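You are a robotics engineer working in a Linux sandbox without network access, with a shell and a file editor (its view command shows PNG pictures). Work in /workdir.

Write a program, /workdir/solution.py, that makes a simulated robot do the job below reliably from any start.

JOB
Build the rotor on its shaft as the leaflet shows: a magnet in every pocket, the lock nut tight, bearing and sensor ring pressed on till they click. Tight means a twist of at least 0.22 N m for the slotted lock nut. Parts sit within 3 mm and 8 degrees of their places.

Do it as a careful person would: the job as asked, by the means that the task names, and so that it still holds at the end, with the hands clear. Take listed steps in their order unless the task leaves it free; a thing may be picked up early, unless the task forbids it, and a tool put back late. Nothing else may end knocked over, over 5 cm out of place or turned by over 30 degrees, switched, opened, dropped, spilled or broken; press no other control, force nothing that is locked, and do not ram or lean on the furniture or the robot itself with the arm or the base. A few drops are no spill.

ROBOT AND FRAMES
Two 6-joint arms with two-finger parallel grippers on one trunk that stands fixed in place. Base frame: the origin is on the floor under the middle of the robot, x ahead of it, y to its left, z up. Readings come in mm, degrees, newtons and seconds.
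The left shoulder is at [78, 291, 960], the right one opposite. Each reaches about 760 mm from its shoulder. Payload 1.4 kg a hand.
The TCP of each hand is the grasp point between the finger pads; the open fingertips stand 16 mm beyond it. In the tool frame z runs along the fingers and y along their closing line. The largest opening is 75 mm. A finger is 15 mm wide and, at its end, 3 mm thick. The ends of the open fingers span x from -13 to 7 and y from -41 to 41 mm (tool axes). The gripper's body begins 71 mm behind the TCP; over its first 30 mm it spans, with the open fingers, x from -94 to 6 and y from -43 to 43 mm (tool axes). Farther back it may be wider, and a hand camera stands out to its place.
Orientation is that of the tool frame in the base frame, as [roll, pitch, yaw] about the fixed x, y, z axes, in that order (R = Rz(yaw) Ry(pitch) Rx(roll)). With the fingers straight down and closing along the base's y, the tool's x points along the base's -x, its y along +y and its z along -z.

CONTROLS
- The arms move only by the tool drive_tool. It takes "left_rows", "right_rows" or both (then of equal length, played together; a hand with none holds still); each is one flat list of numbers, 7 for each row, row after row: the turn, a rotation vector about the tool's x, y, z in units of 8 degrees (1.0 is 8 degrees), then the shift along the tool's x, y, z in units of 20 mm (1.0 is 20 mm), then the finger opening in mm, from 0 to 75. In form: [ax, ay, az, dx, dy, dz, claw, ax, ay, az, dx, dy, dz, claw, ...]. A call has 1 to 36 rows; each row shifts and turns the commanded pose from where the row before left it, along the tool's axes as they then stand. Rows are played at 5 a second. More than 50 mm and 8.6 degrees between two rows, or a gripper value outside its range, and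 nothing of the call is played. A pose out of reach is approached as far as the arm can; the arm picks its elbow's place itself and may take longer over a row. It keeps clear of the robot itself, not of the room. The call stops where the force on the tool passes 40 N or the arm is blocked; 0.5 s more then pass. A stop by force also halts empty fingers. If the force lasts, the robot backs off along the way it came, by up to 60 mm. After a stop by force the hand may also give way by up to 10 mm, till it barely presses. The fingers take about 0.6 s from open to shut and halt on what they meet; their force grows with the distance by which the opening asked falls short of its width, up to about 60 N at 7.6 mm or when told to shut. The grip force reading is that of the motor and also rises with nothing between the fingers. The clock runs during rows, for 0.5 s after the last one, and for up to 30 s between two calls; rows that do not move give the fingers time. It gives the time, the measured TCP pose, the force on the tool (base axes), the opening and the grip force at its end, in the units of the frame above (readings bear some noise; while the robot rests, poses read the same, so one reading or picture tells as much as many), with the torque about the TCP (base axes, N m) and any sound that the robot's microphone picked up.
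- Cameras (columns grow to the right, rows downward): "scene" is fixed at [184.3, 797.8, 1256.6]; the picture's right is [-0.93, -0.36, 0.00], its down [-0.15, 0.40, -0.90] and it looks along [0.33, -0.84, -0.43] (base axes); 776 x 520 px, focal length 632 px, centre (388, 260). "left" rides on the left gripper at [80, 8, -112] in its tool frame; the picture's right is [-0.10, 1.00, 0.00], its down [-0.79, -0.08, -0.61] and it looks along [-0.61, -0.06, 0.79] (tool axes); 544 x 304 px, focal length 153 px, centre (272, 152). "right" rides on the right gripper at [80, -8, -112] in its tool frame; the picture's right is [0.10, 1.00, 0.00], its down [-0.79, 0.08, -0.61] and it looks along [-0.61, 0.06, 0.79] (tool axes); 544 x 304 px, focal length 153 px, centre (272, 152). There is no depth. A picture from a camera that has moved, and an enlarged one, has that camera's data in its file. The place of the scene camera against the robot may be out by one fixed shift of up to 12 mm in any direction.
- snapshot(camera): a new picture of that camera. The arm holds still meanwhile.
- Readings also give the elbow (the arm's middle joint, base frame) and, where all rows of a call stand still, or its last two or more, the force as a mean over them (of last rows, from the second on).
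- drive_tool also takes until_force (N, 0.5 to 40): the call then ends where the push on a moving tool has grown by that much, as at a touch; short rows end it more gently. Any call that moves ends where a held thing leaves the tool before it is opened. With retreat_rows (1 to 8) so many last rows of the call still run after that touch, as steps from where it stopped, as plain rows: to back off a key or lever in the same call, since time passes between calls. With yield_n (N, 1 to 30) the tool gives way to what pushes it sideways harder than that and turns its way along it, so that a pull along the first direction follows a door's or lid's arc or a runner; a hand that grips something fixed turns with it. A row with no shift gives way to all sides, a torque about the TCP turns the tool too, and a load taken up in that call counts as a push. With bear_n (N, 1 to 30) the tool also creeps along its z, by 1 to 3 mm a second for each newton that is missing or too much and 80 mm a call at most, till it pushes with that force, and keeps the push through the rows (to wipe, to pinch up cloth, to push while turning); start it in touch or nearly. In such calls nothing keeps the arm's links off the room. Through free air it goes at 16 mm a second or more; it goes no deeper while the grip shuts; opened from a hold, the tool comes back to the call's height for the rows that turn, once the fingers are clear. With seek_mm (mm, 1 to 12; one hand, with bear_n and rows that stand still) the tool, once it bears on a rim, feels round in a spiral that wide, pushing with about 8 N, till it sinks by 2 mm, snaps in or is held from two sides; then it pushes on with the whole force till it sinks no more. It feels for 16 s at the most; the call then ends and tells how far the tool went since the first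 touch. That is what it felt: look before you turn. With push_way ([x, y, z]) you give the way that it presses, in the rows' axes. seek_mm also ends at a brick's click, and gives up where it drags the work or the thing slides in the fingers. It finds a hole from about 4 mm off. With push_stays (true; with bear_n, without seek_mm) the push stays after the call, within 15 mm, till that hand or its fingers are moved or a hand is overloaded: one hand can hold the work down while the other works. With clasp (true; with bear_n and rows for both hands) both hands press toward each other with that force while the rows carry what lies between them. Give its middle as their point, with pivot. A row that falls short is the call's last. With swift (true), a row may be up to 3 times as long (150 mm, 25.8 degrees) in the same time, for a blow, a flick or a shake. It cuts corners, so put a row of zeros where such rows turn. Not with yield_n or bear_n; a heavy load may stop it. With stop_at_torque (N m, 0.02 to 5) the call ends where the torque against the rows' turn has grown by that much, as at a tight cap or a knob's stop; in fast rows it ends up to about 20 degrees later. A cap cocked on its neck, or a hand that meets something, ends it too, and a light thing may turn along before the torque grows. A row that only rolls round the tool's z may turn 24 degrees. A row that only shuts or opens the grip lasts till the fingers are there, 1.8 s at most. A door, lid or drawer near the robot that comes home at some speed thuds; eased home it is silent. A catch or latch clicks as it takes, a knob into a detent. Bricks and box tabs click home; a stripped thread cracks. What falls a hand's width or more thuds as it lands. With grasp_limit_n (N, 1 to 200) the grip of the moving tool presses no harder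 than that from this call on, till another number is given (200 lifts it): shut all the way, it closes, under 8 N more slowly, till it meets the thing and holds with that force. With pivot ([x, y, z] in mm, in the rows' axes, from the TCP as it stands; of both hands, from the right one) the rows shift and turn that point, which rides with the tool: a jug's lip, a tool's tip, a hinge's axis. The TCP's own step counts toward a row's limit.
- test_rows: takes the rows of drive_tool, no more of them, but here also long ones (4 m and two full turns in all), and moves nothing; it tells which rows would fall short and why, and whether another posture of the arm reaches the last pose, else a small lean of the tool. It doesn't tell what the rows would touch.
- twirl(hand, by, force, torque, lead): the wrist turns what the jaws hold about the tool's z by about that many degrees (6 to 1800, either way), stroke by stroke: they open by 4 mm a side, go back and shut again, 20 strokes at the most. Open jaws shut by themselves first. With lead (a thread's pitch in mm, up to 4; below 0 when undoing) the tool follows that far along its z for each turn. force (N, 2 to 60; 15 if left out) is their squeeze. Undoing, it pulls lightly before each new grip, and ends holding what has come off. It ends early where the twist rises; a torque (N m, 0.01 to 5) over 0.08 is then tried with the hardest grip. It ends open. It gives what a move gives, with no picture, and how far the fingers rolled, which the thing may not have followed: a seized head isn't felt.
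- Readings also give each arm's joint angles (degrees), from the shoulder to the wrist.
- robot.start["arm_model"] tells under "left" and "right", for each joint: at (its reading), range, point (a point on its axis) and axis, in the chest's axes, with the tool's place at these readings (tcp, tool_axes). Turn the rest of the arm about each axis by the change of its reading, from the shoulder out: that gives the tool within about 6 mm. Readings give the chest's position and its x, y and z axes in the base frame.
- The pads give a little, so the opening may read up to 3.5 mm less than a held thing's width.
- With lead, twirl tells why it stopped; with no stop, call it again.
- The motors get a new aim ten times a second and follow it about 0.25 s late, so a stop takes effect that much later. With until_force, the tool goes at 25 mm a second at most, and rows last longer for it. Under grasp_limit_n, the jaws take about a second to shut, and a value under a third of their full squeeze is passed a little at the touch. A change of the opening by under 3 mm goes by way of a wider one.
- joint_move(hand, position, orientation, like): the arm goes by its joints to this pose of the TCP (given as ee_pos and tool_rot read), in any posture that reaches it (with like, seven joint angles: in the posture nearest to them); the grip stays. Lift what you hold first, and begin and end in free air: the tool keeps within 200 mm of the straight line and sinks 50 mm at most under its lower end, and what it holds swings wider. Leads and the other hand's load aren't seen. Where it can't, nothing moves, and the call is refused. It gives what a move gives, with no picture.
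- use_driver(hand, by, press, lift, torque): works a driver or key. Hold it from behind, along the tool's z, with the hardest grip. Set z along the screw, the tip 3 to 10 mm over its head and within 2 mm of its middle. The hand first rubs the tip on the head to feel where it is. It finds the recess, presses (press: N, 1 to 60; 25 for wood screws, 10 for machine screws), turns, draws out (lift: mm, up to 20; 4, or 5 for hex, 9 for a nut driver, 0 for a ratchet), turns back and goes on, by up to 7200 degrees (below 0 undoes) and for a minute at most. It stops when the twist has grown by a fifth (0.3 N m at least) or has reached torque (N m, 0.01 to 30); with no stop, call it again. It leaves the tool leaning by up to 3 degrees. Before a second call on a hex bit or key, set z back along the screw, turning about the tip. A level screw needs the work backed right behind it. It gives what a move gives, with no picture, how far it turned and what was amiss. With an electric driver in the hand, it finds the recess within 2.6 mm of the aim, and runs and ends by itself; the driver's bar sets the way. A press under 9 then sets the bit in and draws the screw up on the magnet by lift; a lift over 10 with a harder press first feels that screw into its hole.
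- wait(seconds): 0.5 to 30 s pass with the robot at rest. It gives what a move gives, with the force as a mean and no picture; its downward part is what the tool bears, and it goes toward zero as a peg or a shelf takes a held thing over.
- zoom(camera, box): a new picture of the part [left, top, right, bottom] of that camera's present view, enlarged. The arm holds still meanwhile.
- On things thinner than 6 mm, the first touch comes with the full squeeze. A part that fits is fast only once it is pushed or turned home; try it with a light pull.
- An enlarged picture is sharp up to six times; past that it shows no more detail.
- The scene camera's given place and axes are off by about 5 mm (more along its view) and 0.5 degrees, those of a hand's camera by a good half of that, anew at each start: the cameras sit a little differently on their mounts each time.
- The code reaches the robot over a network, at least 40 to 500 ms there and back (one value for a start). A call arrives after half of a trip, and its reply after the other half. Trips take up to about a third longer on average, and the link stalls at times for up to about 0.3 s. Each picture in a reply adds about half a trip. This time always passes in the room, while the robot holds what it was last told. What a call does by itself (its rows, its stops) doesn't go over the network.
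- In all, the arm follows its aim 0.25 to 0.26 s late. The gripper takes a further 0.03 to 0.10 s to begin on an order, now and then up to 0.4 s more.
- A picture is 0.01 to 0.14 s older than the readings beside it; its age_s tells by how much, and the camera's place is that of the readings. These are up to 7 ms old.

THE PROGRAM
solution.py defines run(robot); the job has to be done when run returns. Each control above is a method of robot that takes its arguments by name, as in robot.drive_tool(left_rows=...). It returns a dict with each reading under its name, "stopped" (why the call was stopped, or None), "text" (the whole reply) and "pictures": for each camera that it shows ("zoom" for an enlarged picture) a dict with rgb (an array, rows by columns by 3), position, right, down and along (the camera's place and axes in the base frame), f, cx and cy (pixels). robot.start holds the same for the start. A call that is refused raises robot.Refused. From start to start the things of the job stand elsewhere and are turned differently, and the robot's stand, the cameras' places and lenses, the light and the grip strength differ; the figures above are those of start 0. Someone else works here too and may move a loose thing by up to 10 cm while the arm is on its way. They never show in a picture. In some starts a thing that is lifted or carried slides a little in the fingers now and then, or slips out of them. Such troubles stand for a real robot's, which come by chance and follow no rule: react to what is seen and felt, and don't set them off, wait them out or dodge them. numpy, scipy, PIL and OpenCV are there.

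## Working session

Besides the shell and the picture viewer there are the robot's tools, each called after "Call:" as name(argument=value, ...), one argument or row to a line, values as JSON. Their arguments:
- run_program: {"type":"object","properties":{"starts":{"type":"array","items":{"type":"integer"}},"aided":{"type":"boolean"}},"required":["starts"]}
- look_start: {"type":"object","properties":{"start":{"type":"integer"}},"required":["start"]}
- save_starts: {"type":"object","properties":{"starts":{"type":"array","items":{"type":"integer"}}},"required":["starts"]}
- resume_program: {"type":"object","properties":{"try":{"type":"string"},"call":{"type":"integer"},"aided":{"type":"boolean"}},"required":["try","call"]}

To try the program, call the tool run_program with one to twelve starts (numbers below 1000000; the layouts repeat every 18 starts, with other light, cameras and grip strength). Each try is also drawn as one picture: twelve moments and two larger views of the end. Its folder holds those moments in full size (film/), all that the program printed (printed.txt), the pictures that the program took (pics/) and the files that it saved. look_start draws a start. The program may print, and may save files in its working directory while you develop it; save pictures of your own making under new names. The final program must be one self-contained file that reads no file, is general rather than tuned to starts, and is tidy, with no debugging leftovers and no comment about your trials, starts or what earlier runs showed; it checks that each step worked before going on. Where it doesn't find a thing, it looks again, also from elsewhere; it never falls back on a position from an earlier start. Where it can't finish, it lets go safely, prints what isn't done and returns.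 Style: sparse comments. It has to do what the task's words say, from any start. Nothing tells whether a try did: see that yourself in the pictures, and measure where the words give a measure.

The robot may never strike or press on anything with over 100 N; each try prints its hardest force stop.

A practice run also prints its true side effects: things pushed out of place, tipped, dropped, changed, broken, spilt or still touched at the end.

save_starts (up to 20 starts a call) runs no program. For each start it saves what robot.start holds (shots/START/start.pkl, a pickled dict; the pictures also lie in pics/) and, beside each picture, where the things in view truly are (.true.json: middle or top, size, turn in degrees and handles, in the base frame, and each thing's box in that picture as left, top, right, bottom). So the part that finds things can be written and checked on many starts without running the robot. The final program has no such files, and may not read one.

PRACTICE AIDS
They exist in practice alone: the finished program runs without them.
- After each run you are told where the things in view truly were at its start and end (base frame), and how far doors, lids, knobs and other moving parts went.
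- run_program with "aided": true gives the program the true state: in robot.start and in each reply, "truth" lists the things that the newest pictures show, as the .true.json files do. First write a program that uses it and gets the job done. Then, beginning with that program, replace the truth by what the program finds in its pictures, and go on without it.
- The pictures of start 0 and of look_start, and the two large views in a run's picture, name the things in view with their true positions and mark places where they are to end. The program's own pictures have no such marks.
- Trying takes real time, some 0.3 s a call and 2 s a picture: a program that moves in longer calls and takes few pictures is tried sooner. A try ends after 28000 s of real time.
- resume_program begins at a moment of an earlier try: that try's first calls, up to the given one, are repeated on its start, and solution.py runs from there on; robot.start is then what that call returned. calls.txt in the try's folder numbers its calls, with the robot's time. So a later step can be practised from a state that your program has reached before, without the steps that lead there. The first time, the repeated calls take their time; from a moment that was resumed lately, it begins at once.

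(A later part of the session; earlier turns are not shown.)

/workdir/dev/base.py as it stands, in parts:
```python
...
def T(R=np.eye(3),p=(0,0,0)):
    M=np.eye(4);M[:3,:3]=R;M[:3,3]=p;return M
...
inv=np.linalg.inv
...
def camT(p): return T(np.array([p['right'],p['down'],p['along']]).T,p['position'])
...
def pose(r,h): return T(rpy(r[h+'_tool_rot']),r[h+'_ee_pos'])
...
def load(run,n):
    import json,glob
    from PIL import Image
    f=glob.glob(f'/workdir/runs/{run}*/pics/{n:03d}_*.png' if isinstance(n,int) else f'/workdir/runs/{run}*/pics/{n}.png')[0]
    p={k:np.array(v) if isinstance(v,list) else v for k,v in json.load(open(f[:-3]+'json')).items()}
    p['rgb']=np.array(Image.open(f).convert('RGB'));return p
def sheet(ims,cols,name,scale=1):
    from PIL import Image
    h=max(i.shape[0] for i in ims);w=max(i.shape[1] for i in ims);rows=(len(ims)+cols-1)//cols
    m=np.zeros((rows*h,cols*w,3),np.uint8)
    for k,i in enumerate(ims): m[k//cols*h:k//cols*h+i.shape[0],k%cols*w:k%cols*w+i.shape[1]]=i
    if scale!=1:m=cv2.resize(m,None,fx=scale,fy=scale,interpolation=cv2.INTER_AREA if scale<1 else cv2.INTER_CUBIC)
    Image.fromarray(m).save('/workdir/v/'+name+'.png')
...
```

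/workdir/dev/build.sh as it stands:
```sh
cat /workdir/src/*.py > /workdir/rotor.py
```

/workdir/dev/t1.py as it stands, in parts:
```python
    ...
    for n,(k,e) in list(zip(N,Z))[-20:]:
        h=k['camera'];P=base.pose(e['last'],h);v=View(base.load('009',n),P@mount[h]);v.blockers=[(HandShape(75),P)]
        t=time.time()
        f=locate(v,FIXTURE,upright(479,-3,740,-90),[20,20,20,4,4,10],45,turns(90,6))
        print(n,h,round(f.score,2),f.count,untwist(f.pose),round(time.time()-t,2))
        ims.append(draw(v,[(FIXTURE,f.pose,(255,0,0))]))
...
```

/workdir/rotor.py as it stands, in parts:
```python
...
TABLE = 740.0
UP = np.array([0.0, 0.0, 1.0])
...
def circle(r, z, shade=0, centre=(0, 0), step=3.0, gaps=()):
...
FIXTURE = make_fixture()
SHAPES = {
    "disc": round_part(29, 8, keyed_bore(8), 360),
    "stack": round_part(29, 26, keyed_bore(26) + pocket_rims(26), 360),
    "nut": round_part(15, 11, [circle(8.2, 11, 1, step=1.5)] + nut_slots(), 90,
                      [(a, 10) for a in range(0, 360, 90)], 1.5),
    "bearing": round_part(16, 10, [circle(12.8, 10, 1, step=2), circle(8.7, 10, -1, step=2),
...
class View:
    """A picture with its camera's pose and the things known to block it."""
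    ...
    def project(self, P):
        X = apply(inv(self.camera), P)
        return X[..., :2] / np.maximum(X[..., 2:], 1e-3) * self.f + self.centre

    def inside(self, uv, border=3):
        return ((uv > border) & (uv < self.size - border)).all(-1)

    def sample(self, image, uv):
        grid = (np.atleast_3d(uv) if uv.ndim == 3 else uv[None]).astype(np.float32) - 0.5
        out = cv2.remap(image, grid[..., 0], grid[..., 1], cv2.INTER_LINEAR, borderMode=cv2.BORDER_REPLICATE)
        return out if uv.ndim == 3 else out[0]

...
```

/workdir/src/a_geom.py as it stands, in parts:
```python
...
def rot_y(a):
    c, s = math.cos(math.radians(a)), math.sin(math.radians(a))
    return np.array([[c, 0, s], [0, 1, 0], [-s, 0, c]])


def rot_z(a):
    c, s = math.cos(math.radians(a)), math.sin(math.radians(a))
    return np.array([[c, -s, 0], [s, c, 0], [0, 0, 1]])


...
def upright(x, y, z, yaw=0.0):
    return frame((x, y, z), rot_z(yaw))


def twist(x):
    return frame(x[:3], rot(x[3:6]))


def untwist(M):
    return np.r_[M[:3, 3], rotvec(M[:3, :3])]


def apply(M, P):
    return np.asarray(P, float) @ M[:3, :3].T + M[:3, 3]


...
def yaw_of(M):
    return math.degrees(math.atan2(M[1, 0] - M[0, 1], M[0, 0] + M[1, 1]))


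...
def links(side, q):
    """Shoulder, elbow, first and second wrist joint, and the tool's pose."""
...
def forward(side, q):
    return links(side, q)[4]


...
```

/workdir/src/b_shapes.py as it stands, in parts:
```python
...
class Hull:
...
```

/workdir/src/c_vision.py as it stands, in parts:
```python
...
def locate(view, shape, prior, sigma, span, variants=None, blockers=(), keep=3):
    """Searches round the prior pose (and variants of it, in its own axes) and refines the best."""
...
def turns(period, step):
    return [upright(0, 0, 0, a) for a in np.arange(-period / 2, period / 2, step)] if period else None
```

View /workdir/v/a.png

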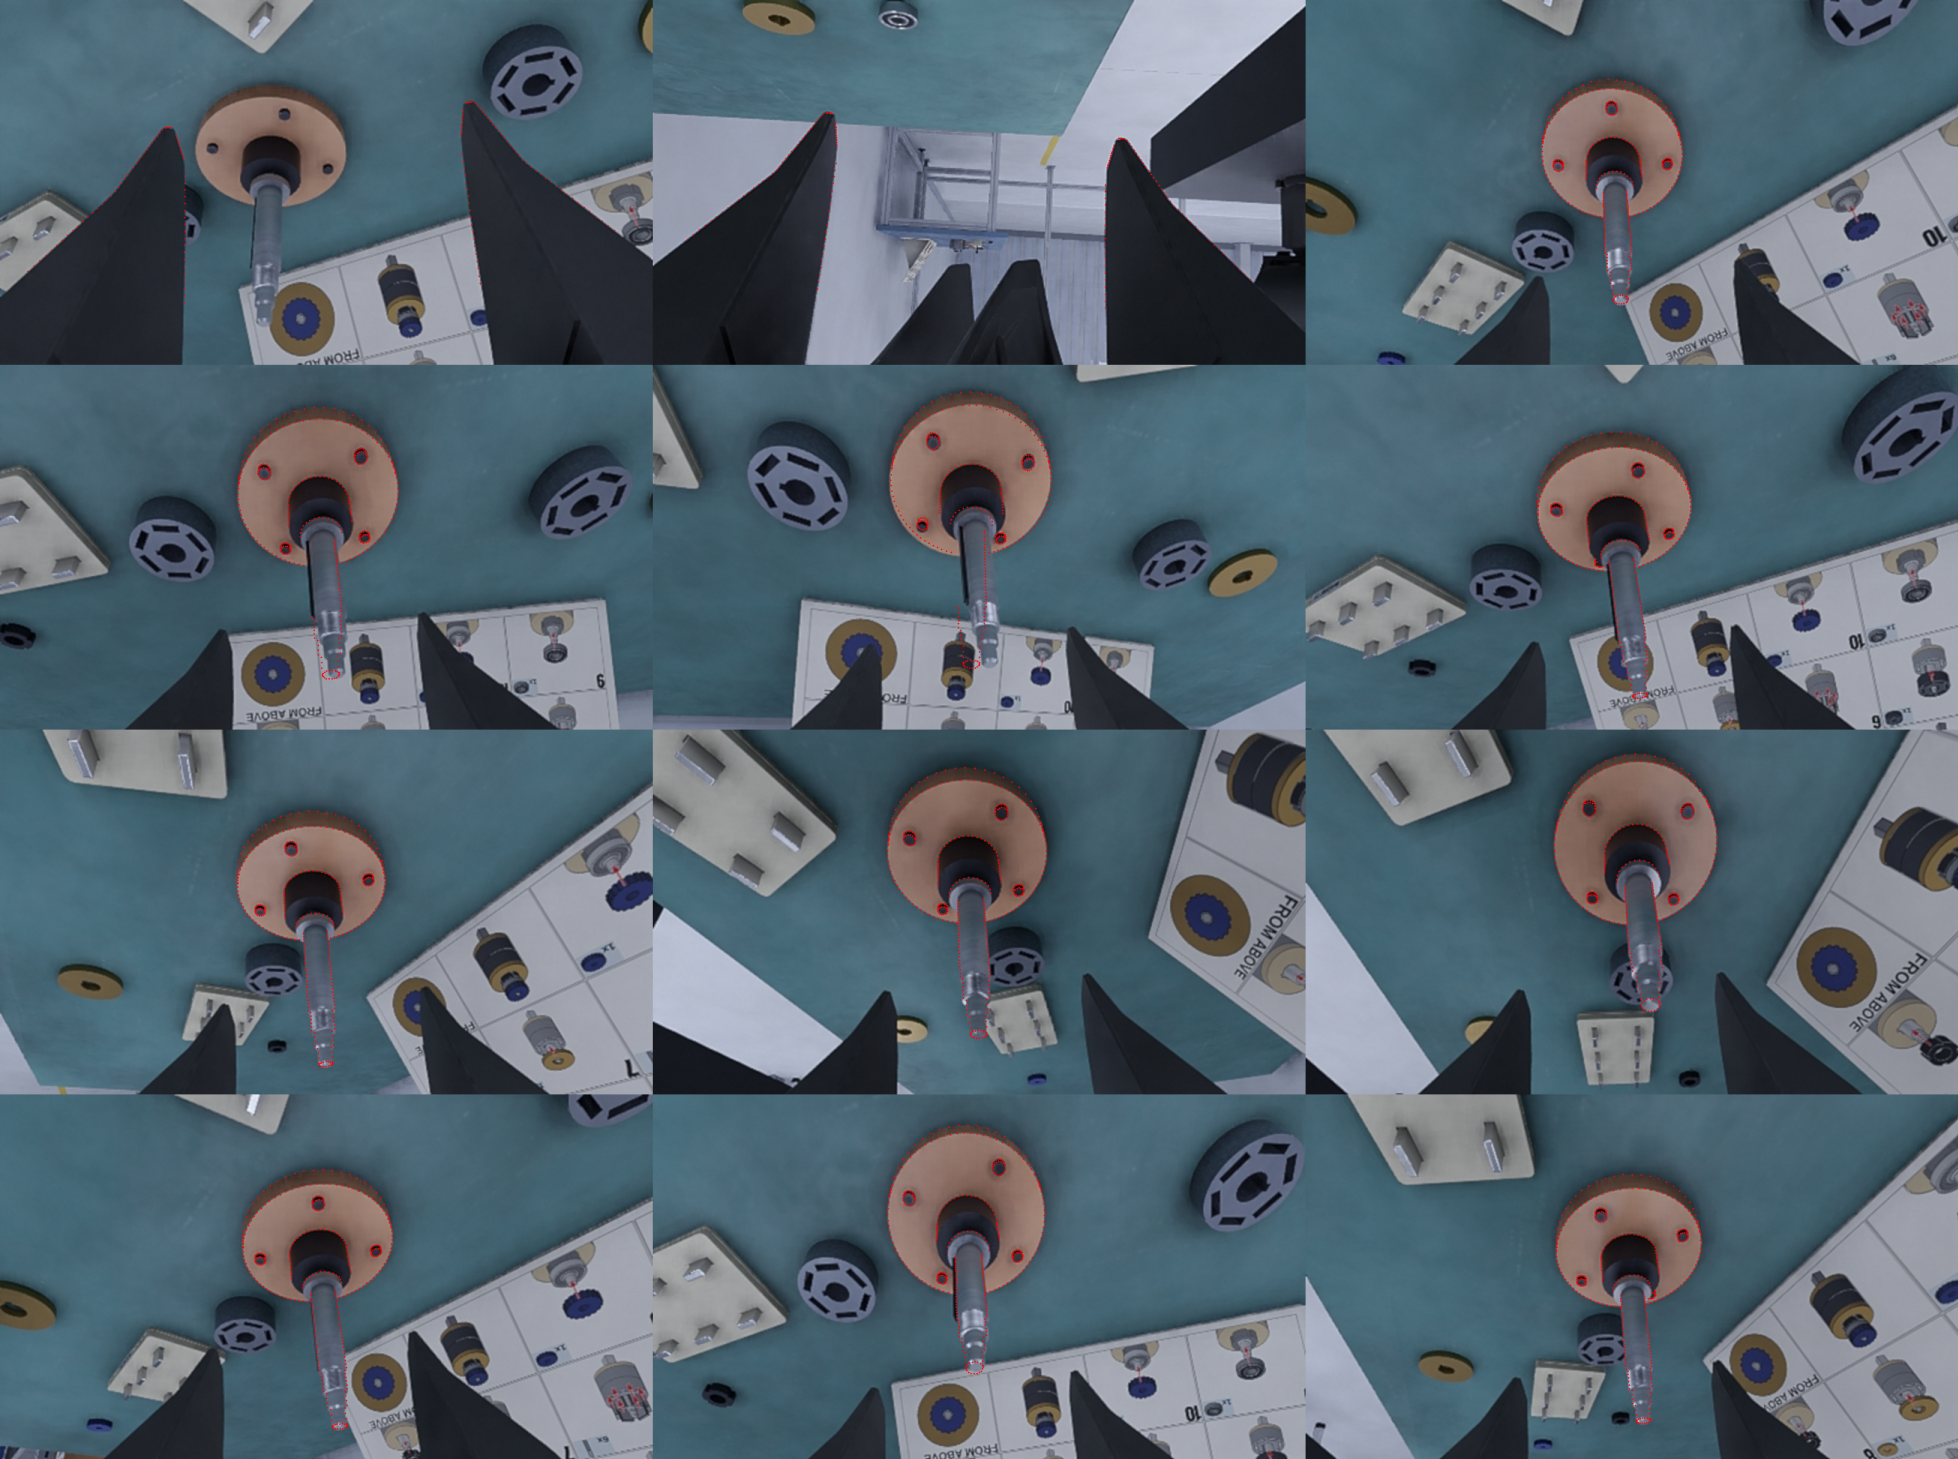

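```bash
cd /workdir && python3 - <<'EOF'
import re
s=open('dev/t1.py').read()
s=s.replace("""        print(n,h,round(f.score""","""        f=locate(v,FIXTURE,f.pose,[20,20,20,4,4,10],8,[twist([0,0,0,a,b,0]) for a in(-4,-2,0,2,4) for b in (-4,-2,0,2,4)],keep=4)
        if 0:print(n,h,round(f.score""")
open('dev/t1.py','w').write(s)
EOF
python3 dev/t1.py; cat > dev/t2.py <<'EOF'
from t1 import *
out,mount=pickle.load(open('/workdir/dev/t1.pkl','rb'))
def torques(h,q):
    s,e,k,w,M=links(h,q);sw=rot_z(q[0]);y=sw[:,1]
    hand=apply(M,[-40,0,-100]);g=-UP
    ms=[((s+e)/2,1.0),((e+k)/2,1.0),((k+w)/2,.5),(hand,.8)]
    tq=lambda p,ax,m:sum(mm*np.cross(c-p,g)@ax for c,mm in m)*9.81e-3
    x5=sw@rot_y(q[1]+q[2]+q[3]-180)[:,0]
    return np.array([0,tq(s,y,ms),tq(e,y,ms[1:]),tq(k,y,ms[2:]),tq(w,x5,ms[3:]),0])
def fitit(use,verbose=False):
    def true(h,q,x,dirn):
        p=x[3:].reshape(2,-1)[int(h=='right')]
        return twist(p[24:30]*use[4])@forward(h,q+p[:6]+p[6:12]*torques(h,q)*use[0]+p[18:24]*dirn*use[2]+p[30:36]*use[3]*q/57)@twist(p[12:18]*use[1])
    def res(x,raw=False):
        F=upright(x[0],x[1],740,x[2]);r=[]
        for h,q,c,O,info,n in out:
            d=untwist(inv(F)@true(h,q,x,np.sign(c-q))@O)
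            r.append(d if raw else d/[.5,.5,.5,.15,.15,.2])
        if raw:return np.array(r)
        return np.r_[np.ravel(r),x[3:]/np.tile(np.r_[np.full(6,3),np.full(6,.5),[3,3,3,1,1,1],np.full(6,.2),[3,3,3,1,1,1],np.full(6,1)],2)]
    x=least_squares(res,np.r_[479,-3,-90,np.zeros(72)],loss='soft_l1').x
    r=res(x,True);print(use,r.std(0))
    if verbose: print(x[:3]);print(x[3:].reshape(-1,6));print(r)
for u in([0,0,0,0,0],[1,0,0,0,0],[0,1,0,0,0],[0,0,1,0,0],[0,0,0,1,0],[0,0,0,0,1],[1,0,1,0,0],[1,1,1,0,0],[1,1,1,1,1]): fitit(u,u==[1,0,1,0,0])
for h,q,c,O,info,n in out: print(h[0],q.round(0),c-q,torques(h,q)[1:5])
EOF
python3 dev/t2.py
```

```text
left 0.9229447999911471 [ 2.43 -1.59 -3.45 -0.02 -0.14  0.07]
right 0.9349839820190646 [-2.37 -1.   -1.26  0.08 -0.35  0.24]
[0, 0, 0, 0, 0] [5.2  5.07 1.78 0.74 0.72 1.9 ]
[1, 0, 0, 0, 0] [4.6  5.36 1.51 0.66 0.64 1.88]
[0, 1, 0, 0, 0] [4.62 5.31 1.53 0.76 0.67 1.88]
[0, 0, 1, 0, 0] [2.18 3.59 1.21 0.47 0.41 0.8 ]
[0, 0, 0, 1, 0] [4.19 5.36 1.61 0.63 0.52 1.69]
[0, 0, 0, 0, 1] [4.32 5.21 1.62 0.83 0.6  1.87]
[1, 0, 1, 0, 0] [2.21 3.59 1.21 0.46 0.39 0.8 ]
[472.72  -0.63 -90.47]
[[-0.93 -0.2   1.98  2.34  1.29 -3.77]
 [-0.    0.04 -0.48 -1.69  0.28 -0.  ]
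 [-0.   -0.    0.   -0.   -0.    0.  ]
 [ 0.03 -0.19 -0.1   0.65  0.56  1.46]
 [-0.    0.   -0.   -0.    0.    0.  ]
 [-0.    0.    0.   -0.   -0.    0.  ]
 [-0.1   0.42 -0.75  1.82  0.63  1.19]
 [ 0.   -0.09  0.27 -0.99 -0.58 -0.  ]
 [ 0.   -0.    0.   -0.   -0.    0.  ]
 [ 0.12  0.09 -0.16  0.88  0.83  1.56]
 [ 0.    0.    0.    0.    0.    0.  ]
 [ 0.    0.    0.    0.    0.    0.  ]]
[[ 5.51 -1.29  0.1   0.12 -0.74 -0.83]
 [-3.59 -7.13 -1.72 -0.88  0.7  -1.14]
 [ 2.54  0.14  1.78  0.37 -0.15 -0.14]
 [-0.19  0.11  0.88 -0.25  0.06  0.15]
 [-0.15 10.96  2.45  0.87  0.01  1.55]
 [ 0.67 -0.08 -0.47 -0.25 -0.41 -0.31]
 [ 0.55 -0.26  0.63 -0.1  -0.5  -0.35]
 [-1.05 -0.25 -0.1  -0.13  0.31  0.4 ]
 [ 0.01  0.6  -1.14  0.47  0.04  0.74]
 [-2.5   0.59 -0.43 -0.44  0.27  0.77]
 [ 6.08 -3.07 -0.41 -0.42 -0.72 -1.27]
 [-0.32  0.53  1.48 -0.01  0.15  0.06]
 [-0.03  2.59 -0.01  0.38 -0.32  1.24]
 [ 1.92 -1.08 -0.12  0.05 -0.56 -0.5 ]
 [-0.76 -2.75 -0.22 -0.15  0.05  1.06]
 [-0.07  0.21 -1.96 -0.38  0.13  0.86]
 [ 1.69  6.91  1.69  1.16 -0.21 -0.97]
 [-0.21 -0.93  0.2  -0.36  0.48 -0.09]
 [-0.34  3.83 -1.53  0.14  0.4  -0.62]
 [-0.23 -0.18  1.75  0.16 -0.25  0.59]]
[1, 1, 1, 0, 0] [2.05 3.69 1.19 0.52 0.34 0.81]
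[1, 1, 1, 1, 1] [1.96 3.18 1.26 0.49 0.28 0.77]
l [-34.  32.  71.  58.   0.   1.] [-0.49  1.12 -1.7  -0.49 -0.74 -2.05] [ 8.65  4.85  0.4  -0.  ]
l [-41.  40.  65.  59.  13.  39.] [-0.05  0.91 -1.29  0.9   2.4   4.57] [ 9.45  4.79  0.33 -0.09]
l [-44.  49.  47.  72.  21.  63.] [-0.14  1.21 -0.65  2.25  1.87  3.11] [10.1   4.66  0.26 -0.16]
l [-42.  20.  97.  35.  15.  25.] [ 0.4  -1.46  1.33 -3.27 -1.13 -2.67] [ 7.39  4.88  0.56 -0.11]
l [-27.  18. 100.  32. -12. -19.] [-0.11 -1.63  1.   -1.16 -3.54 -4.58] [7.18 4.91 0.6  0.09]
l [-26.  49.  48.  72. -23. -66.] [ 0.32  1.04 -1.03  2.34 -1.28 -2.37] [10.16  4.66  0.24  0.17]
l [-34.  49.  46.  73. -12. -45.] [ 0.32  1.46 -0.85 -0.39  2.52  3.82] [10.13  4.64  0.23  0.09]
l [-36.  19. 100.  33.  -1.  -2.] [-0.32 -1.31  0.99 -3.11  1.04  2.51] [7.25 4.85 0.56 0.  ]
l [-38.  48.  45.  71.   8.  29.] [-0.47  1.81 -2.13  3.03  1.12  2.04] [10.06  4.71  0.35 -0.05]
l [-26.  21.  92.  43. -18. -31.] [ 0.04 -1.21  0.86 -2.68 -2.22 -3.72] [7.51 4.87 0.48 0.13]
r [35. 51. 38. 79.  2.  3.] [-0.78  1.31 -1.7   1.6  -1.43 -1.36] [10.16  4.54  0.25 -0.01]
r [24. 27. 82. 50. 24. 43.] [-0.2  -1.16  1.14 -2.71  2.43  2.84] [ 8.17  4.84  0.41 -0.18]
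r [30. 50. 39. 81. 16. 63.] [ 0.15  1.23 -1.34  2.58 -1.29  1.53] [10.08  4.51  0.19 -0.12]
r [30. 27. 89. 42. 12. 25.] [ 0.46 -1.49  1.19 -3.17 -0.79 -2.6 ] [ 8.1   4.83  0.47 -0.09]
r [ 39.  27.  84.  46.  -7. -17.] [ 0.02 -0.64 -1.31  2.11 -2.8  -4.66] [8.18 4.89 0.47 0.05]
r [ 54.  42.  58.  70. -31. -70.] [-0.5   0.94 -1.22  2.7  -3.17 -4.83] [9.47 4.66 0.22 0.24]
r [ 39.  42.  57.  69. -17. -47.] [ 0.66  1.58 -1.48 -0.86  3.34  4.05] [9.5  4.7  0.26 0.12]
r [ 35.  17. 100.  33.  -1.  -2.] [-0.36 -1.12  1.06 -2.98  1.5   2.94] [7.08 4.92 0.6  0.01]
r [30. 29. 82. 46. 12. 30.] [-0.16  1.14 -1.49  3.11  2.29  3.8 ] [ 8.4   4.88  0.47 -0.08]
r [ 36.  51.  36.  78.  -5. -27.] [ 0.18  1.64 -1.65  2.72 -1.87 -3.85] [10.2   4.56  0.3   0.03]
```

```bash
cd /workdir && python3 - <<'EOF'
s=open('dev/t1.py').read()
s=s.replace("P=base.pose(e['last'],h);v=","P=base.camT(e['pic'])@inv(given[h]);v=")
s=s.replace("    out=[]\n","    out=[];given={h:inv(base.pose(Z[N.index(n)][1]['last'],h))@base.camT(Z[N.index(n)][1]['pic']) for h,n in(('left',7),('right',19))};print(Z[-1][1]['pic'],[untwist(given[h]) for h in given])\n")
open('dev/t1.py','w').write(s)
EOF
python3 dev/t1.py; python3 dev/t2.py
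```

```text
left 0.9229447999911471 [ 2.43 -1.59 -3.45 -0.02 -0.14  0.07]
right 0.9349839820190646 [-2.37 -1.   -1.26  0.08 -0.35  0.24]
{'position': array([ 345.2,  -31.7, 1042.4]), 'right': array([-0.21,  0.98, -0.  ]), 'down': array([0.59, 0.13, 0.8 ]), 'along': array([ 0.78,  0.17, -0.6 ]), 'f': 306.6, 'cx': 266.2, 'cy': 275.0, 'age_s': 0.042} [array([  80.41,    7.7 , -111.5 ,  -28.5 ,  -31.34,   91.79]), array([  81.11,   -7.91, -111.56,  -30.62,  -27.76,   81.13])]
[0, 0, 0, 0, 0] [1.58 1.13 0.55 0.15 0.2  0.3 ]
[1, 0, 0, 0, 0] [1.44 1.03 0.48 0.12 0.18 0.28]
[0, 1, 0, 0, 0] [1.31 1.   0.5  0.14 0.13 0.28]
[0, 0, 1, 0, 0] [0.57 0.75 0.55 0.1  0.16 0.16]
[0, 0, 0, 1, 0] [1.41 0.98 0.51 0.13 0.13 0.26]
[0, 0, 0, 0, 1] [1.43 1.02 0.38 0.15 0.13 0.28]
[1, 0, 1, 0, 0] [0.59 0.54 0.5  0.08 0.16 0.15]
[475.46   0.9  -90.4 ]
[[-0.54  0.51 -1.67  1.59  1.14 -4.24]
 [-0.   -0.01  0.23  0.27  0.44  0.  ]
 [ 0.    0.    0.   -0.   -0.   -0.  ]
 [-0.2   0.04  0.09 -0.05 -0.15 -0.17]
 [-0.   -0.   -0.    0.   -0.    0.  ]
 [-0.    0.    0.    0.   -0.    0.  ]
 [-0.14 -0.05 -1.61  1.71  0.74  1.4 ]
 [-0.    0.05  0.21  0.57  0.33 -0.  ]
 [-0.    0.   -0.    0.   -0.    0.  ]
 [-0.15 -0.06 -0.03 -0.11 -0.2  -0.21]
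 [ 0.    0.    0.    0.    0.    0.  ]
 [ 0.    0.    0.    0.    0.    0.  ]]
[[-0.31  0.2  -0.46  0.01 -0.21 -0.02]
 [-0.28  1.42  0.4   0.13 -0.12  0.16]
 [ 0.58 -0.04  0.25  0.04 -0.09 -0.07]
 [-0.05  0.16  0.69 -0.01  0.13  0.11]
 [-0.14 -0.32 -0.36 -0.16 -0.1  -0.07]
 [-0.68 -0.33 -0.65 -0.1  -0.03 -0.34]
 [-0.61  0.29 -0.37  0.07  0.01 -0.07]
 [ 0.51  0.34  0.28 -0.06 -0.12 -0.05]
 [-0.08 -0.95  0.27  0.   -0.17 -0.15]
 [ 0.72 -0.4  -0.31 -0.   -0.01 -0.19]
 [ 0.39  0.23 -0.11  0.07  0.09  0.25]
 [-0.09 -0.47 -1.08 -0.02 -0.15  0.16]
 [-0.01 -0.19 -0.58 -0.17  0.08  0.16]
 [-1.26  0.13 -0.06  0.04  0.1   0.11]
 [ 1.46  1.18  0.18 -0.    0.1  -0.26]
 [-0.91  0.07  1.12  0.06  0.52 -0.03]
 [-0.02 -0.46  0.22  0.01  0.11  0.13]
 [ 0.28  0.6   0.13 -0.05  0.1  -0.12]
 [ 0.13 -0.16 -0.51 -0.08  0.01  0.14]
 [ 0.34 -0.27  0.2  -0.06  0.1   0.05]]
[1, 1, 1, 0, 0] [0.5  0.46 0.41 0.08 0.09 0.14]
[1, 1, 1, 1, 1] [0.46 0.43 0.16 0.06 0.07 0.09]
l [-34.  32.  71.  58.   0.  -0.] [-0.51  1.04 -1.18 -0.52 -0.61 -1.03] [ 8.66  4.86  0.41 -0.  ]
l [-41.  40.  64.  59.  14.  42.] [-0.03  0.91 -0.83  0.73  1.27  1.7 ] [ 9.46  4.8   0.34 -0.1 ]
l [-44.  49.  46.  74.  22.  65.] [-0.17  1.12 -0.55  1.05  1.24  1.49] [10.08  4.64  0.23 -0.16]
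l [-42.  20.  97.  34.  15.  24.] [ 0.33 -1.43  1.23 -1.87 -0.69 -1.23] [ 7.41  4.91  0.58 -0.11]
l [-27.  18. 100.  32. -14. -22.] [-0.14 -1.57  0.89 -1.08 -1.4  -1.73] [7.17 4.91 0.6  0.1 ]
l [-26.  49.  47.  73. -23. -67.] [ 0.33  0.94 -0.56  0.73 -1.07 -1.03] [10.13  4.63  0.21  0.17]
l [-34.  50.  46.  73. -11. -43.] [ 0.39  1.04 -0.1  -0.59  1.11  1.55] [10.16  4.64  0.23  0.08]
l [-36.  19. 100.  32.  -1.  -1.] [-0.39 -1.32  1.01 -1.68  0.93  1.22] [7.28 4.88 0.59 0.  ]
l [-38.  48.  43.  73.   8.  30.] [-0.5   1.58 -1.08  1.32  1.06  1.25] [10.05  4.68  0.33 -0.05]
l [-26.  21.  92.  42. -19. -33.] [ 0.   -1.16  0.65 -1.35 -1.16 -1.54] [7.53 4.89 0.5  0.14]
r [35. 51. 37. 80.  1.  2.] [-0.44  0.85 -0.63  0.65 -0.97 -0.97] [10.17  4.52  0.24 -0.01]
r [24. 27. 82. 49. 24. 45.] [-0.23 -1.14  0.95 -1.32  1.64  1.29] [ 8.19  4.86  0.43 -0.18]
r [30. 50. 40. 82. 16. 64.] [ 0.09  1.4  -1.62  1.39 -0.77  0.83] [10.04  4.49  0.17 -0.11]
r [30. 27. 89. 40. 12. 24.] [ 0.47 -1.63  1.37 -1.6  -0.64 -1.33] [ 8.15  4.86  0.5  -0.09]
r [ 39.  27.  83.  47.  -8. -20.] [ 0.04 -0.78 -1.1   1.24 -1.25 -1.82] [8.18 4.88 0.46 0.06]
r [ 53.  41.  57.  71. -33. -73.] [-0.35  1.04 -0.85  0.96 -1.55 -1.83] [9.43 4.63 0.2  0.25]
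r [ 40.  42.  57.  68. -14. -44.] [ 0.58  1.51 -1.4  -0.5   1.28  1.29] [9.52 4.71 0.27 0.11]
r [ 35.  17. 100.  31.  -1.  -1.] [-0.33 -1.23  1.09 -1.39  1.1   1.29] [7.12 4.95 0.63 0.  ]
r [30. 29. 82. 47. 13. 32.] [-0.16  1.05 -1.26  1.34  1.32  1.59] [ 8.38  4.85  0.44 -0.09]
r [ 36.  51.  35.  80.  -6. -29.] [ 0.26  1.37 -1.21  1.49 -1.09 -1.71] [10.19  4.53  0.28  0.04]
```

```bash
cd /workdir
cat > dev/t3.py <<'EOF'
from t1 import *
import json
ims=[]
for s in range(18):
    d=pickle.load(open(f'/workdir/shots/{s}/start.pkl','rb'));v=View(d['pictures']['scene'])
    L=np.log(cv2.GaussianBlur(v.rgb,(0,0),.7)+8);C=np.dstack([L[...,0]-L[...,1],L[...,2]-L[...,1],L.mean(2)])
    G=np.array([(x,y,740) for x in range(300,700,10) for y in range(-500,500,10)]);uv=v.project(G);c=v.sample(C,uv[v.inside(uv)]);c=c[c[:,0]<np.percentile(c[:,0],50)+.05];t=np.median(c,0)
    D=C-t
    ims.append(np.clip(np.dstack([D[...,0]*250+20,D[...,2]*100+100,D[...,1]*250+128]),0,255).astype('uint8'))
    if s in(0,4,8,11,13,16):
      print(s,t,np.percentile(c-t,[2,98],axis=0).ravel())
      for th in json.load(open(f'/workdir/shots/{s}/pics/000_scene.true.json'))['things']:
        if th['name'].startswith('magnet'):continue
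        n={'balance disc':'disc','lamination stack':'stack'}.get(th['name'],'nut' if 'nut' in th['name'] else 'bearing')
        f=locate(v,SHAPES[n],upright(*th['centre'][:2],740,th['yaw']),[20,20,5,1,1,3],25)
        P=apply(f.pose,np.vstack([circle(r*SHAPES[n].radius,SHAPES[n].height)[:,:3] for r in(.6,.75,.9)]))
        print('   ',n,round(f.score,2),np.percentile(v.sample(D,v.project(P)),[10,50,90],axis=0).T.ravel())
base.sheet([ims[i] for i in(0,4,8,11,13,16)],3,'a',.65)
EOF
rm -f v/a.png; python3 dev/t3.py
```

```text
0 [-0.23  0.04  4.76] [-0.03 -0.01 -0.25  0.04  0.01  0.09]
    disc 0.92 [ 0.41  0.47  0.48 -0.42 -0.41 -0.32 -0.01  0.01  0.03]
    stack 0.92 [ 0.25  0.26  0.29  0.06  0.07  0.17 -1.09  0.01  0.08]
    stack 0.85 [ 0.18  0.25  0.27  0.06  0.08  0.12 -0.55 -0.21 -0.08]
    disc 0.86 [ 0.39  0.47  0.48 -0.42 -0.4  -0.29 -0.17 -0.15 -0.11]
4 [-0.29  0.1   4.86] [-0.05 -0.01 -0.2   0.05  0.01  0.1 ]
    disc 0.84 [ 0.37  0.39  0.4  -0.37 -0.34 -0.31  0.44  0.51  0.56]
    stack 0.89 [ 0.21  0.24  0.25  0.02  0.03  0.13 -0.56  0.28  0.36]
    stack 0.89 [ 0.21  0.24  0.24  0.03  0.04  0.14 -0.64  0.2   0.3 ]
    disc 0.87 [ 0.32  0.35  0.38 -0.34 -0.33 -0.31  0.56  0.59  0.61]
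8 [-0.31  0.02  4.63] [-0.03 -0.01 -0.25  0.05  0.01  0.16]
    disc 0.67 [ 0.32  0.46  0.48 -0.46 -0.39  0.01 -0.09  0.23  0.25]
    stack 0.24 [ 0.28  0.32  0.32 -0.    0.    0.08  0.02  0.81  0.88]
    stack 0.15 [ 0.32  0.32  0.33 -0.   -0.    0.    0.79  0.84  0.88]
    disc 0.82 [ 0.45  0.45  0.46 -0.44 -0.42 -0.39  0.24  0.28  0.31]
11 [-0.31  0.03  4.48] [-0.04 -0.02 -0.25  0.05  0.02  0.18]
    disc 0.96 [ 0.42  0.43  0.44 -0.44 -0.42 -0.39  0.33  0.35  0.39]
    stack 0.87 [ 0.22  0.26  0.27  0.06  0.07  0.16 -0.86 -0.07  0.05]
    stack 0.71 [ 0.21  0.26  0.27  0.04  0.07  0.1  -0.63 -0.19  0.01]
    disc 0.89 [ 0.3   0.41  0.46 -0.36 -0.31 -0.18 -0.38 -0.21 -0.12]
13 [-0.3   0.08  4.92] [-0.03 -0.01 -0.21  0.04  0.01  0.11]
    disc 0.85 [ 0.41  0.42  0.43 -0.41 -0.4  -0.37  0.18  0.2   0.23]
    stack 0.93 [ 0.24  0.26  0.27  0.06  0.07  0.19 -1.04 -0.08  0.01]
    stack 0.93 [ 0.24  0.26  0.27  0.05  0.06  0.18 -0.81  0.07  0.16]
    disc 0.9 [ 0.4   0.43  0.45 -0.42 -0.42 -0.34  0.06  0.1   0.15]
16 [-0.39  0.13  4.64] [-0.03 -0.01 -0.23  0.04  0.01  0.1 ]
    disc 0.86 [ 0.48  0.49  0.5  -0.45 -0.45 -0.4   0.28  0.3   0.32]
    stack 0.9 [ 0.23  0.28  0.3   0.06  0.08  0.18 -0.81 -0.05  0.02]
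    stack 0.86 [ 0.23  0.27  0.29  0.06  0.08  0.19 -0.73 -0.04  0.06]
    disc 0.79 [ 0.49  0.52  0.52 -0.47 -0.46 -0.39  0.15  0.21  0.24]
```

View /workdir/v/a.png

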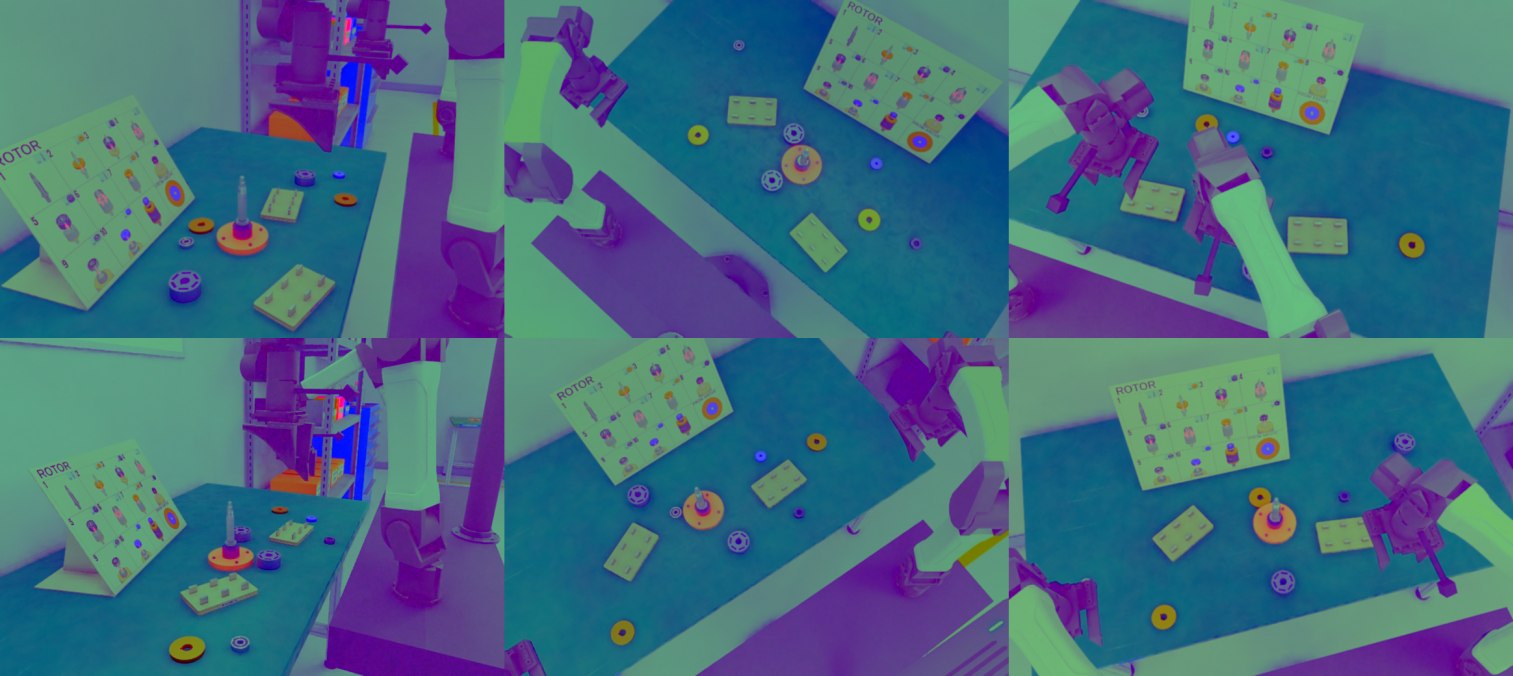

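```bash
cd /workdir && cat > src/d_survey.py <<'EOF'
# ---------------------------------------------------------------- finding things on the table

TINTS = {"table": (0, 0), "gold": (0.44, -0.40), "orange": (0.56, -0.19), "blue": (0.17, 0.42),
         "cream": (0.34, -0.13), "white": (0.32, -0.04), "steel": (0.24, 0.07)}
LOOKS = {"fixture": (["orange"], 30, 52, 14), "tray": (["cream", "white"], 0, 40, 11), "disc": (["gold"], 13, 27, 8),
         "stack": (["steel", "white"], 0, 27, 26), "ring": (["blue"], 6, 15, 10),
         "nut": (["steel", "white"], 8, 14, 11), "bearing": (["steel", "white"], 7, 15, 10)}
CELL = 2.0
GRID = np.stack(np.meshgrid(np.arange(200, 860, CELL), np.arange(-700, 700, CELL), indexing="ij"), -1)
LEAFLET_HALF, LEAFLET_SLOPE = 211.0, np.array([0.5, 0.0, 0.866])


def tint_map(view):
    """For each pixel the index of its tint, judged against the table's colour."""
    logs = np.log(cv2.GaussianBlur(view.rgb, (0, 0), 0.7) + 8)
    chroma = np.dstack([logs[..., 0] - logs[..., 1], logs[..., 2] - logs[..., 1]])
    green = chroma[(chroma[..., 0] < -0.1) & (abs(chroma[..., 1] - 0.07) < 0.22)]
    if len(green) < 200:
        return np.full(chroma.shape[:2], -1, np.float32)
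    chroma = chroma - np.median(green, 0)
    return np.argmin([norm(chroma - tint, axis=2) for tint in TINTS.values()], 0).astype(np.float32)


def tinted(tints, names):
    return np.isin(tints, [list(TINTS).index(n) for n in names]).astype(np.float32)


def annulus_mean(plan, inner, outer):
    k = np.arange(-int(outer / CELL), int(outer / CELL) + 1) * CELL
    r = np.hypot(*np.meshgrid(k, k))
    kernel = ((r >= inner) & (r <= outer)).astype(np.float32)
    return cv2.filter2D(plan, -1, kernel / kernel.sum(), borderType=cv2.BORDER_CONSTANT)


def candidates(view, tints, kind, most=4):
    """Places on the table where the colours suit this kind of thing, likeliest first."""
    names, inner, outer, height = LOOKS[kind]
    uv = view.project(np.dstack([GRID, np.full(GRID.shape[:2], TABLE + height)]))
    seen = view.inside(uv, 1)
    own, bare = (view.sample(tinted(tints, n), uv) * seen for n in (names, ["table"]))
    reach = 84 if kind == "tray" else outer + 6
    score = annulus_mean(own, inner, outer) * (0.15 + 0.85 * annulus_mean(bare, reach, reach + 10))
    places = []
    while len(places) < most and score.max() > 0.27:
        spot = GRID[np.unravel_index(score.argmax(), score.shape)]
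        places.append(spot)
        score[norm(GRID - spot, axis=2) < 1.8 * outer + 10] = 0
    return places


def find_leaflet(views):
    """The pose of the leaflet's foot line, x pointing backwards, and how well it fits."""
    def face(s, t):
        return LEAFLET_SLOPE * t + [0, s, 0]

    across, heights = np.linspace(-1, 1, 12) * (LEAFLET_HALF - 8), (10, 35, 60, 85, 110)
    white = [face(s, 7) for s in across] + [face(k * (LEAFLET_HALF - 6), t) for k in (-1, 1) for t in heights]
    bare = [(-7, s, 0) for s in across] + [face(k * (LEAFLET_HALF + 7), t) for k in (-1, 1) for t in heights]
    probes, sign = np.array(white + bare), np.repeat([1, -1], len(white))
    best, best_score = np.array([700.0, 0.0, 0.0]), 0.0
    for blur, ranges in ((2.5, (np.arange(-160, 161, 10), np.arange(-450, 451, 15), np.arange(-48, 49, 4))),
                         (1.0, (np.arange(-12, 13, 2), np.arange(-18, 19, 3), np.arange(-4, 4.1, 0.5)))):
        masks = [cv2.GaussianBlur(tinted(t, ["white", "cream"]) - tinted(t, ["table"]), (0, 0), blur) for _, t in views]
        spots = np.array([(best[0] + x, best[1] + y, TABLE) for x in ranges[0] for y in ranges[1]])
        results = []
        for yaw in best[2] + ranges[2]:
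            P = spots[:, None] + probes @ rot_z(yaw).T
            score = np.zeros(len(spots))
            for (view, _), mask in zip(views, masks):
                uv = view.project(P)
                score += (view.sample(mask, uv) * view.inside(uv) * sign).mean(1) / len(views)
            results.append((score.max(), *spots[score.argmax(), :2], yaw))
        best_score, *best = max(results)
    return upright(best[0], best[1], TABLE, best[2]), best_score


class Leaflet:
    face = Hull([LEAFLET_SLOPE * t + [x, s * LEAFLET_HALF, 0] for t, x in ((0, 0), (305, 0), (0, 190)) for s in (-1, 1)])

    def hides(self, eye, P, grow):
        return self.face.hides(eye, P, grow)


EOF
sh dev/build.sh
cat > dev/t4.py <<'EOF'
from t1 import *
import json
ims=[];lay={}
for s in range(18):
    d=pickle.load(open(f'/workdir/shots/{s}/start.pkl','rb'));v=View(d['pictures']['scene']);t0=time.time()
    tn=tint_map(v);L,sc=find_leaflet([(v,tn)])
    im=v.rgb.astype('uint8').copy()
    c=v.project(apply(L,[LEAFLET_SLOPE*t+[0,k*211,0] for t,k in((0,-1),(0,1),(305,1),(305,-1))]));cv2.polylines(im,[c.astype(int)],True,(255,0,0),1)
    found={'leaflet':L}
    for kind in LOOKS:
        for i,p in enumerate(candidates(v,tn,kind)):
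            S=SHAPES.get(kind,FIXTURE)
            if Leaflet().hides(apply(inv(L),v.camera[:3,3]),apply(inv(L),[[*p,750]]),0)[0]: continue
            f=locate(v,S,upright(*p,740),[20,20,2,.5,.5,10],12,turns(S.symmetry,6),keep=6)
            u=v.project([*p,750]).astype(int)
            if f.score>.55: found.setdefault(kind,[]).append((f.score,f.pose))
            cv2.putText(im,f'{kind[0]}{int(f.score*10)}',(u[0]+12,u[1]+(14 if kind=='bearing' else 0)),0,.55,(255,255,0) if f.score>.55 else (255,0,0),2)
    ims.append(im);lay[s]=found
    print(s,round(sc,2),L[:2,3],round(yaw_of(L)),{k:len(x) for k,x in found.items() if k!='leaflet'},round(time.time()-t0,1))
pickle.dump(lay,open('/workdir/dev/lay0.pkl','wb'))
base.sheet(ims[:9],3,'a',.7);base.sheet(ims[9:],3,'b',.7)
EOF
rm -f v/a.png v/b.png; python3 dev/t4.py
```

```text
0 0.81 [646. 201.] 2 {'fixture': 1, 'tray': 2, 'disc': 2, 'stack': 2, 'ring': 1, 'nut': 1, 'bearing': 1} 1.7
1 0.48 [630.   0.] -4 {'fixture': 1, 'tray': 2, 'disc': 1, 'stack': 1, 'ring': 1, 'nut': 2, 'bearing': 1} 1.4
2 0.98 [716. 189.] 17 {'fixture': 1, 'tray': 2, 'disc': 1, 'stack': 2, 'ring': 1, 'nut': 2, 'bearing': 1} 1.5
3 1.0 [684.  75.] 7 {'fixture': 1, 'tray': 2, 'disc': 2, 'stack': 1, 'ring': 1, 'nut': 1} 1.6
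4 1.0 [738. -27.] 6 {'fixture': 1, 'tray': 2, 'disc': 2, 'stack': 2, 'ring': 1, 'nut': 2, 'bearing': 1} 1.4
5 0.99 [ 776. -150.] 4 {'fixture': 1, 'tray': 2, 'disc': 2, 'stack': 2, 'ring': 1, 'nut': 2, 'bearing': 1} 1.5
6 0.82 [724.  66.] 5 {'fixture': 1, 'tray': 2, 'disc': 2, 'stack': 2, 'ring': 1, 'nut': 2, 'bearing': 1} 1.4
7 0.99 [718. -96.] -4 {'fixture': 1, 'tray': 2, 'disc': 1, 'stack': 2, 'ring': 1, 'nut': 2, 'bearing': 1} 1.5
8 0.99 [696.  21.] -2 {'tray': 2, 'disc': 2, 'ring': 1, 'nut': 1, 'bearing': 1} 1.5
9 0.89 [660. 108.] 4 {'fixture': 1, 'tray': 2, 'disc': 2, 'stack': 2, 'ring': 1, 'nut': 2, 'bearing': 1} 1.3
10 0.92 [704.  66.] -1 {'tray': 2, 'disc': 2, 'stack': 2, 'nut': 2, 'bearing': 1} 1.4
11 0.7 [642. 186.] 14 {'fixture': 1, 'tray': 2, 'disc': 2, 'stack': 2, 'ring': 1, 'nut': 2, 'bearing': 1} 1.4
12 1.0 [716.  18.] 15 {'fixture': 1, 'tray': 2, 'disc': 2, 'stack': 2, 'nut': 2, 'bearing': 1} 1.5
13 0.99 [752. -24.] 4 {'fixture': 1, 'tray': 2, 'disc': 2, 'stack': 2, 'ring': 1, 'nut': 2, 'bearing': 1} 1.5
14 0.99 [720.  96.] 4 {'fixture': 1, 'tray': 2, 'disc': 2, 'stack': 2, 'ring': 1, 'nut': 2, 'bearing': 1} 1.6
15 0.99 [674.  66.] 11 {'tray': 1, 'disc': 2, 'stack': 2, 'ring': 1, 'nut': 1} 1.5
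16 0.99 [718. 123.] 0 {'fixture': 1, 'tray': 2, 'disc': 2, 'stack': 2, 'nut': 1} 1.6
17 0.96 [756. -36.] 3 {'tray': 2, 'disc': 2, 'stack': 2, 'ring': 1, 'nut': 2, 'bearing': 1} 1.5
```

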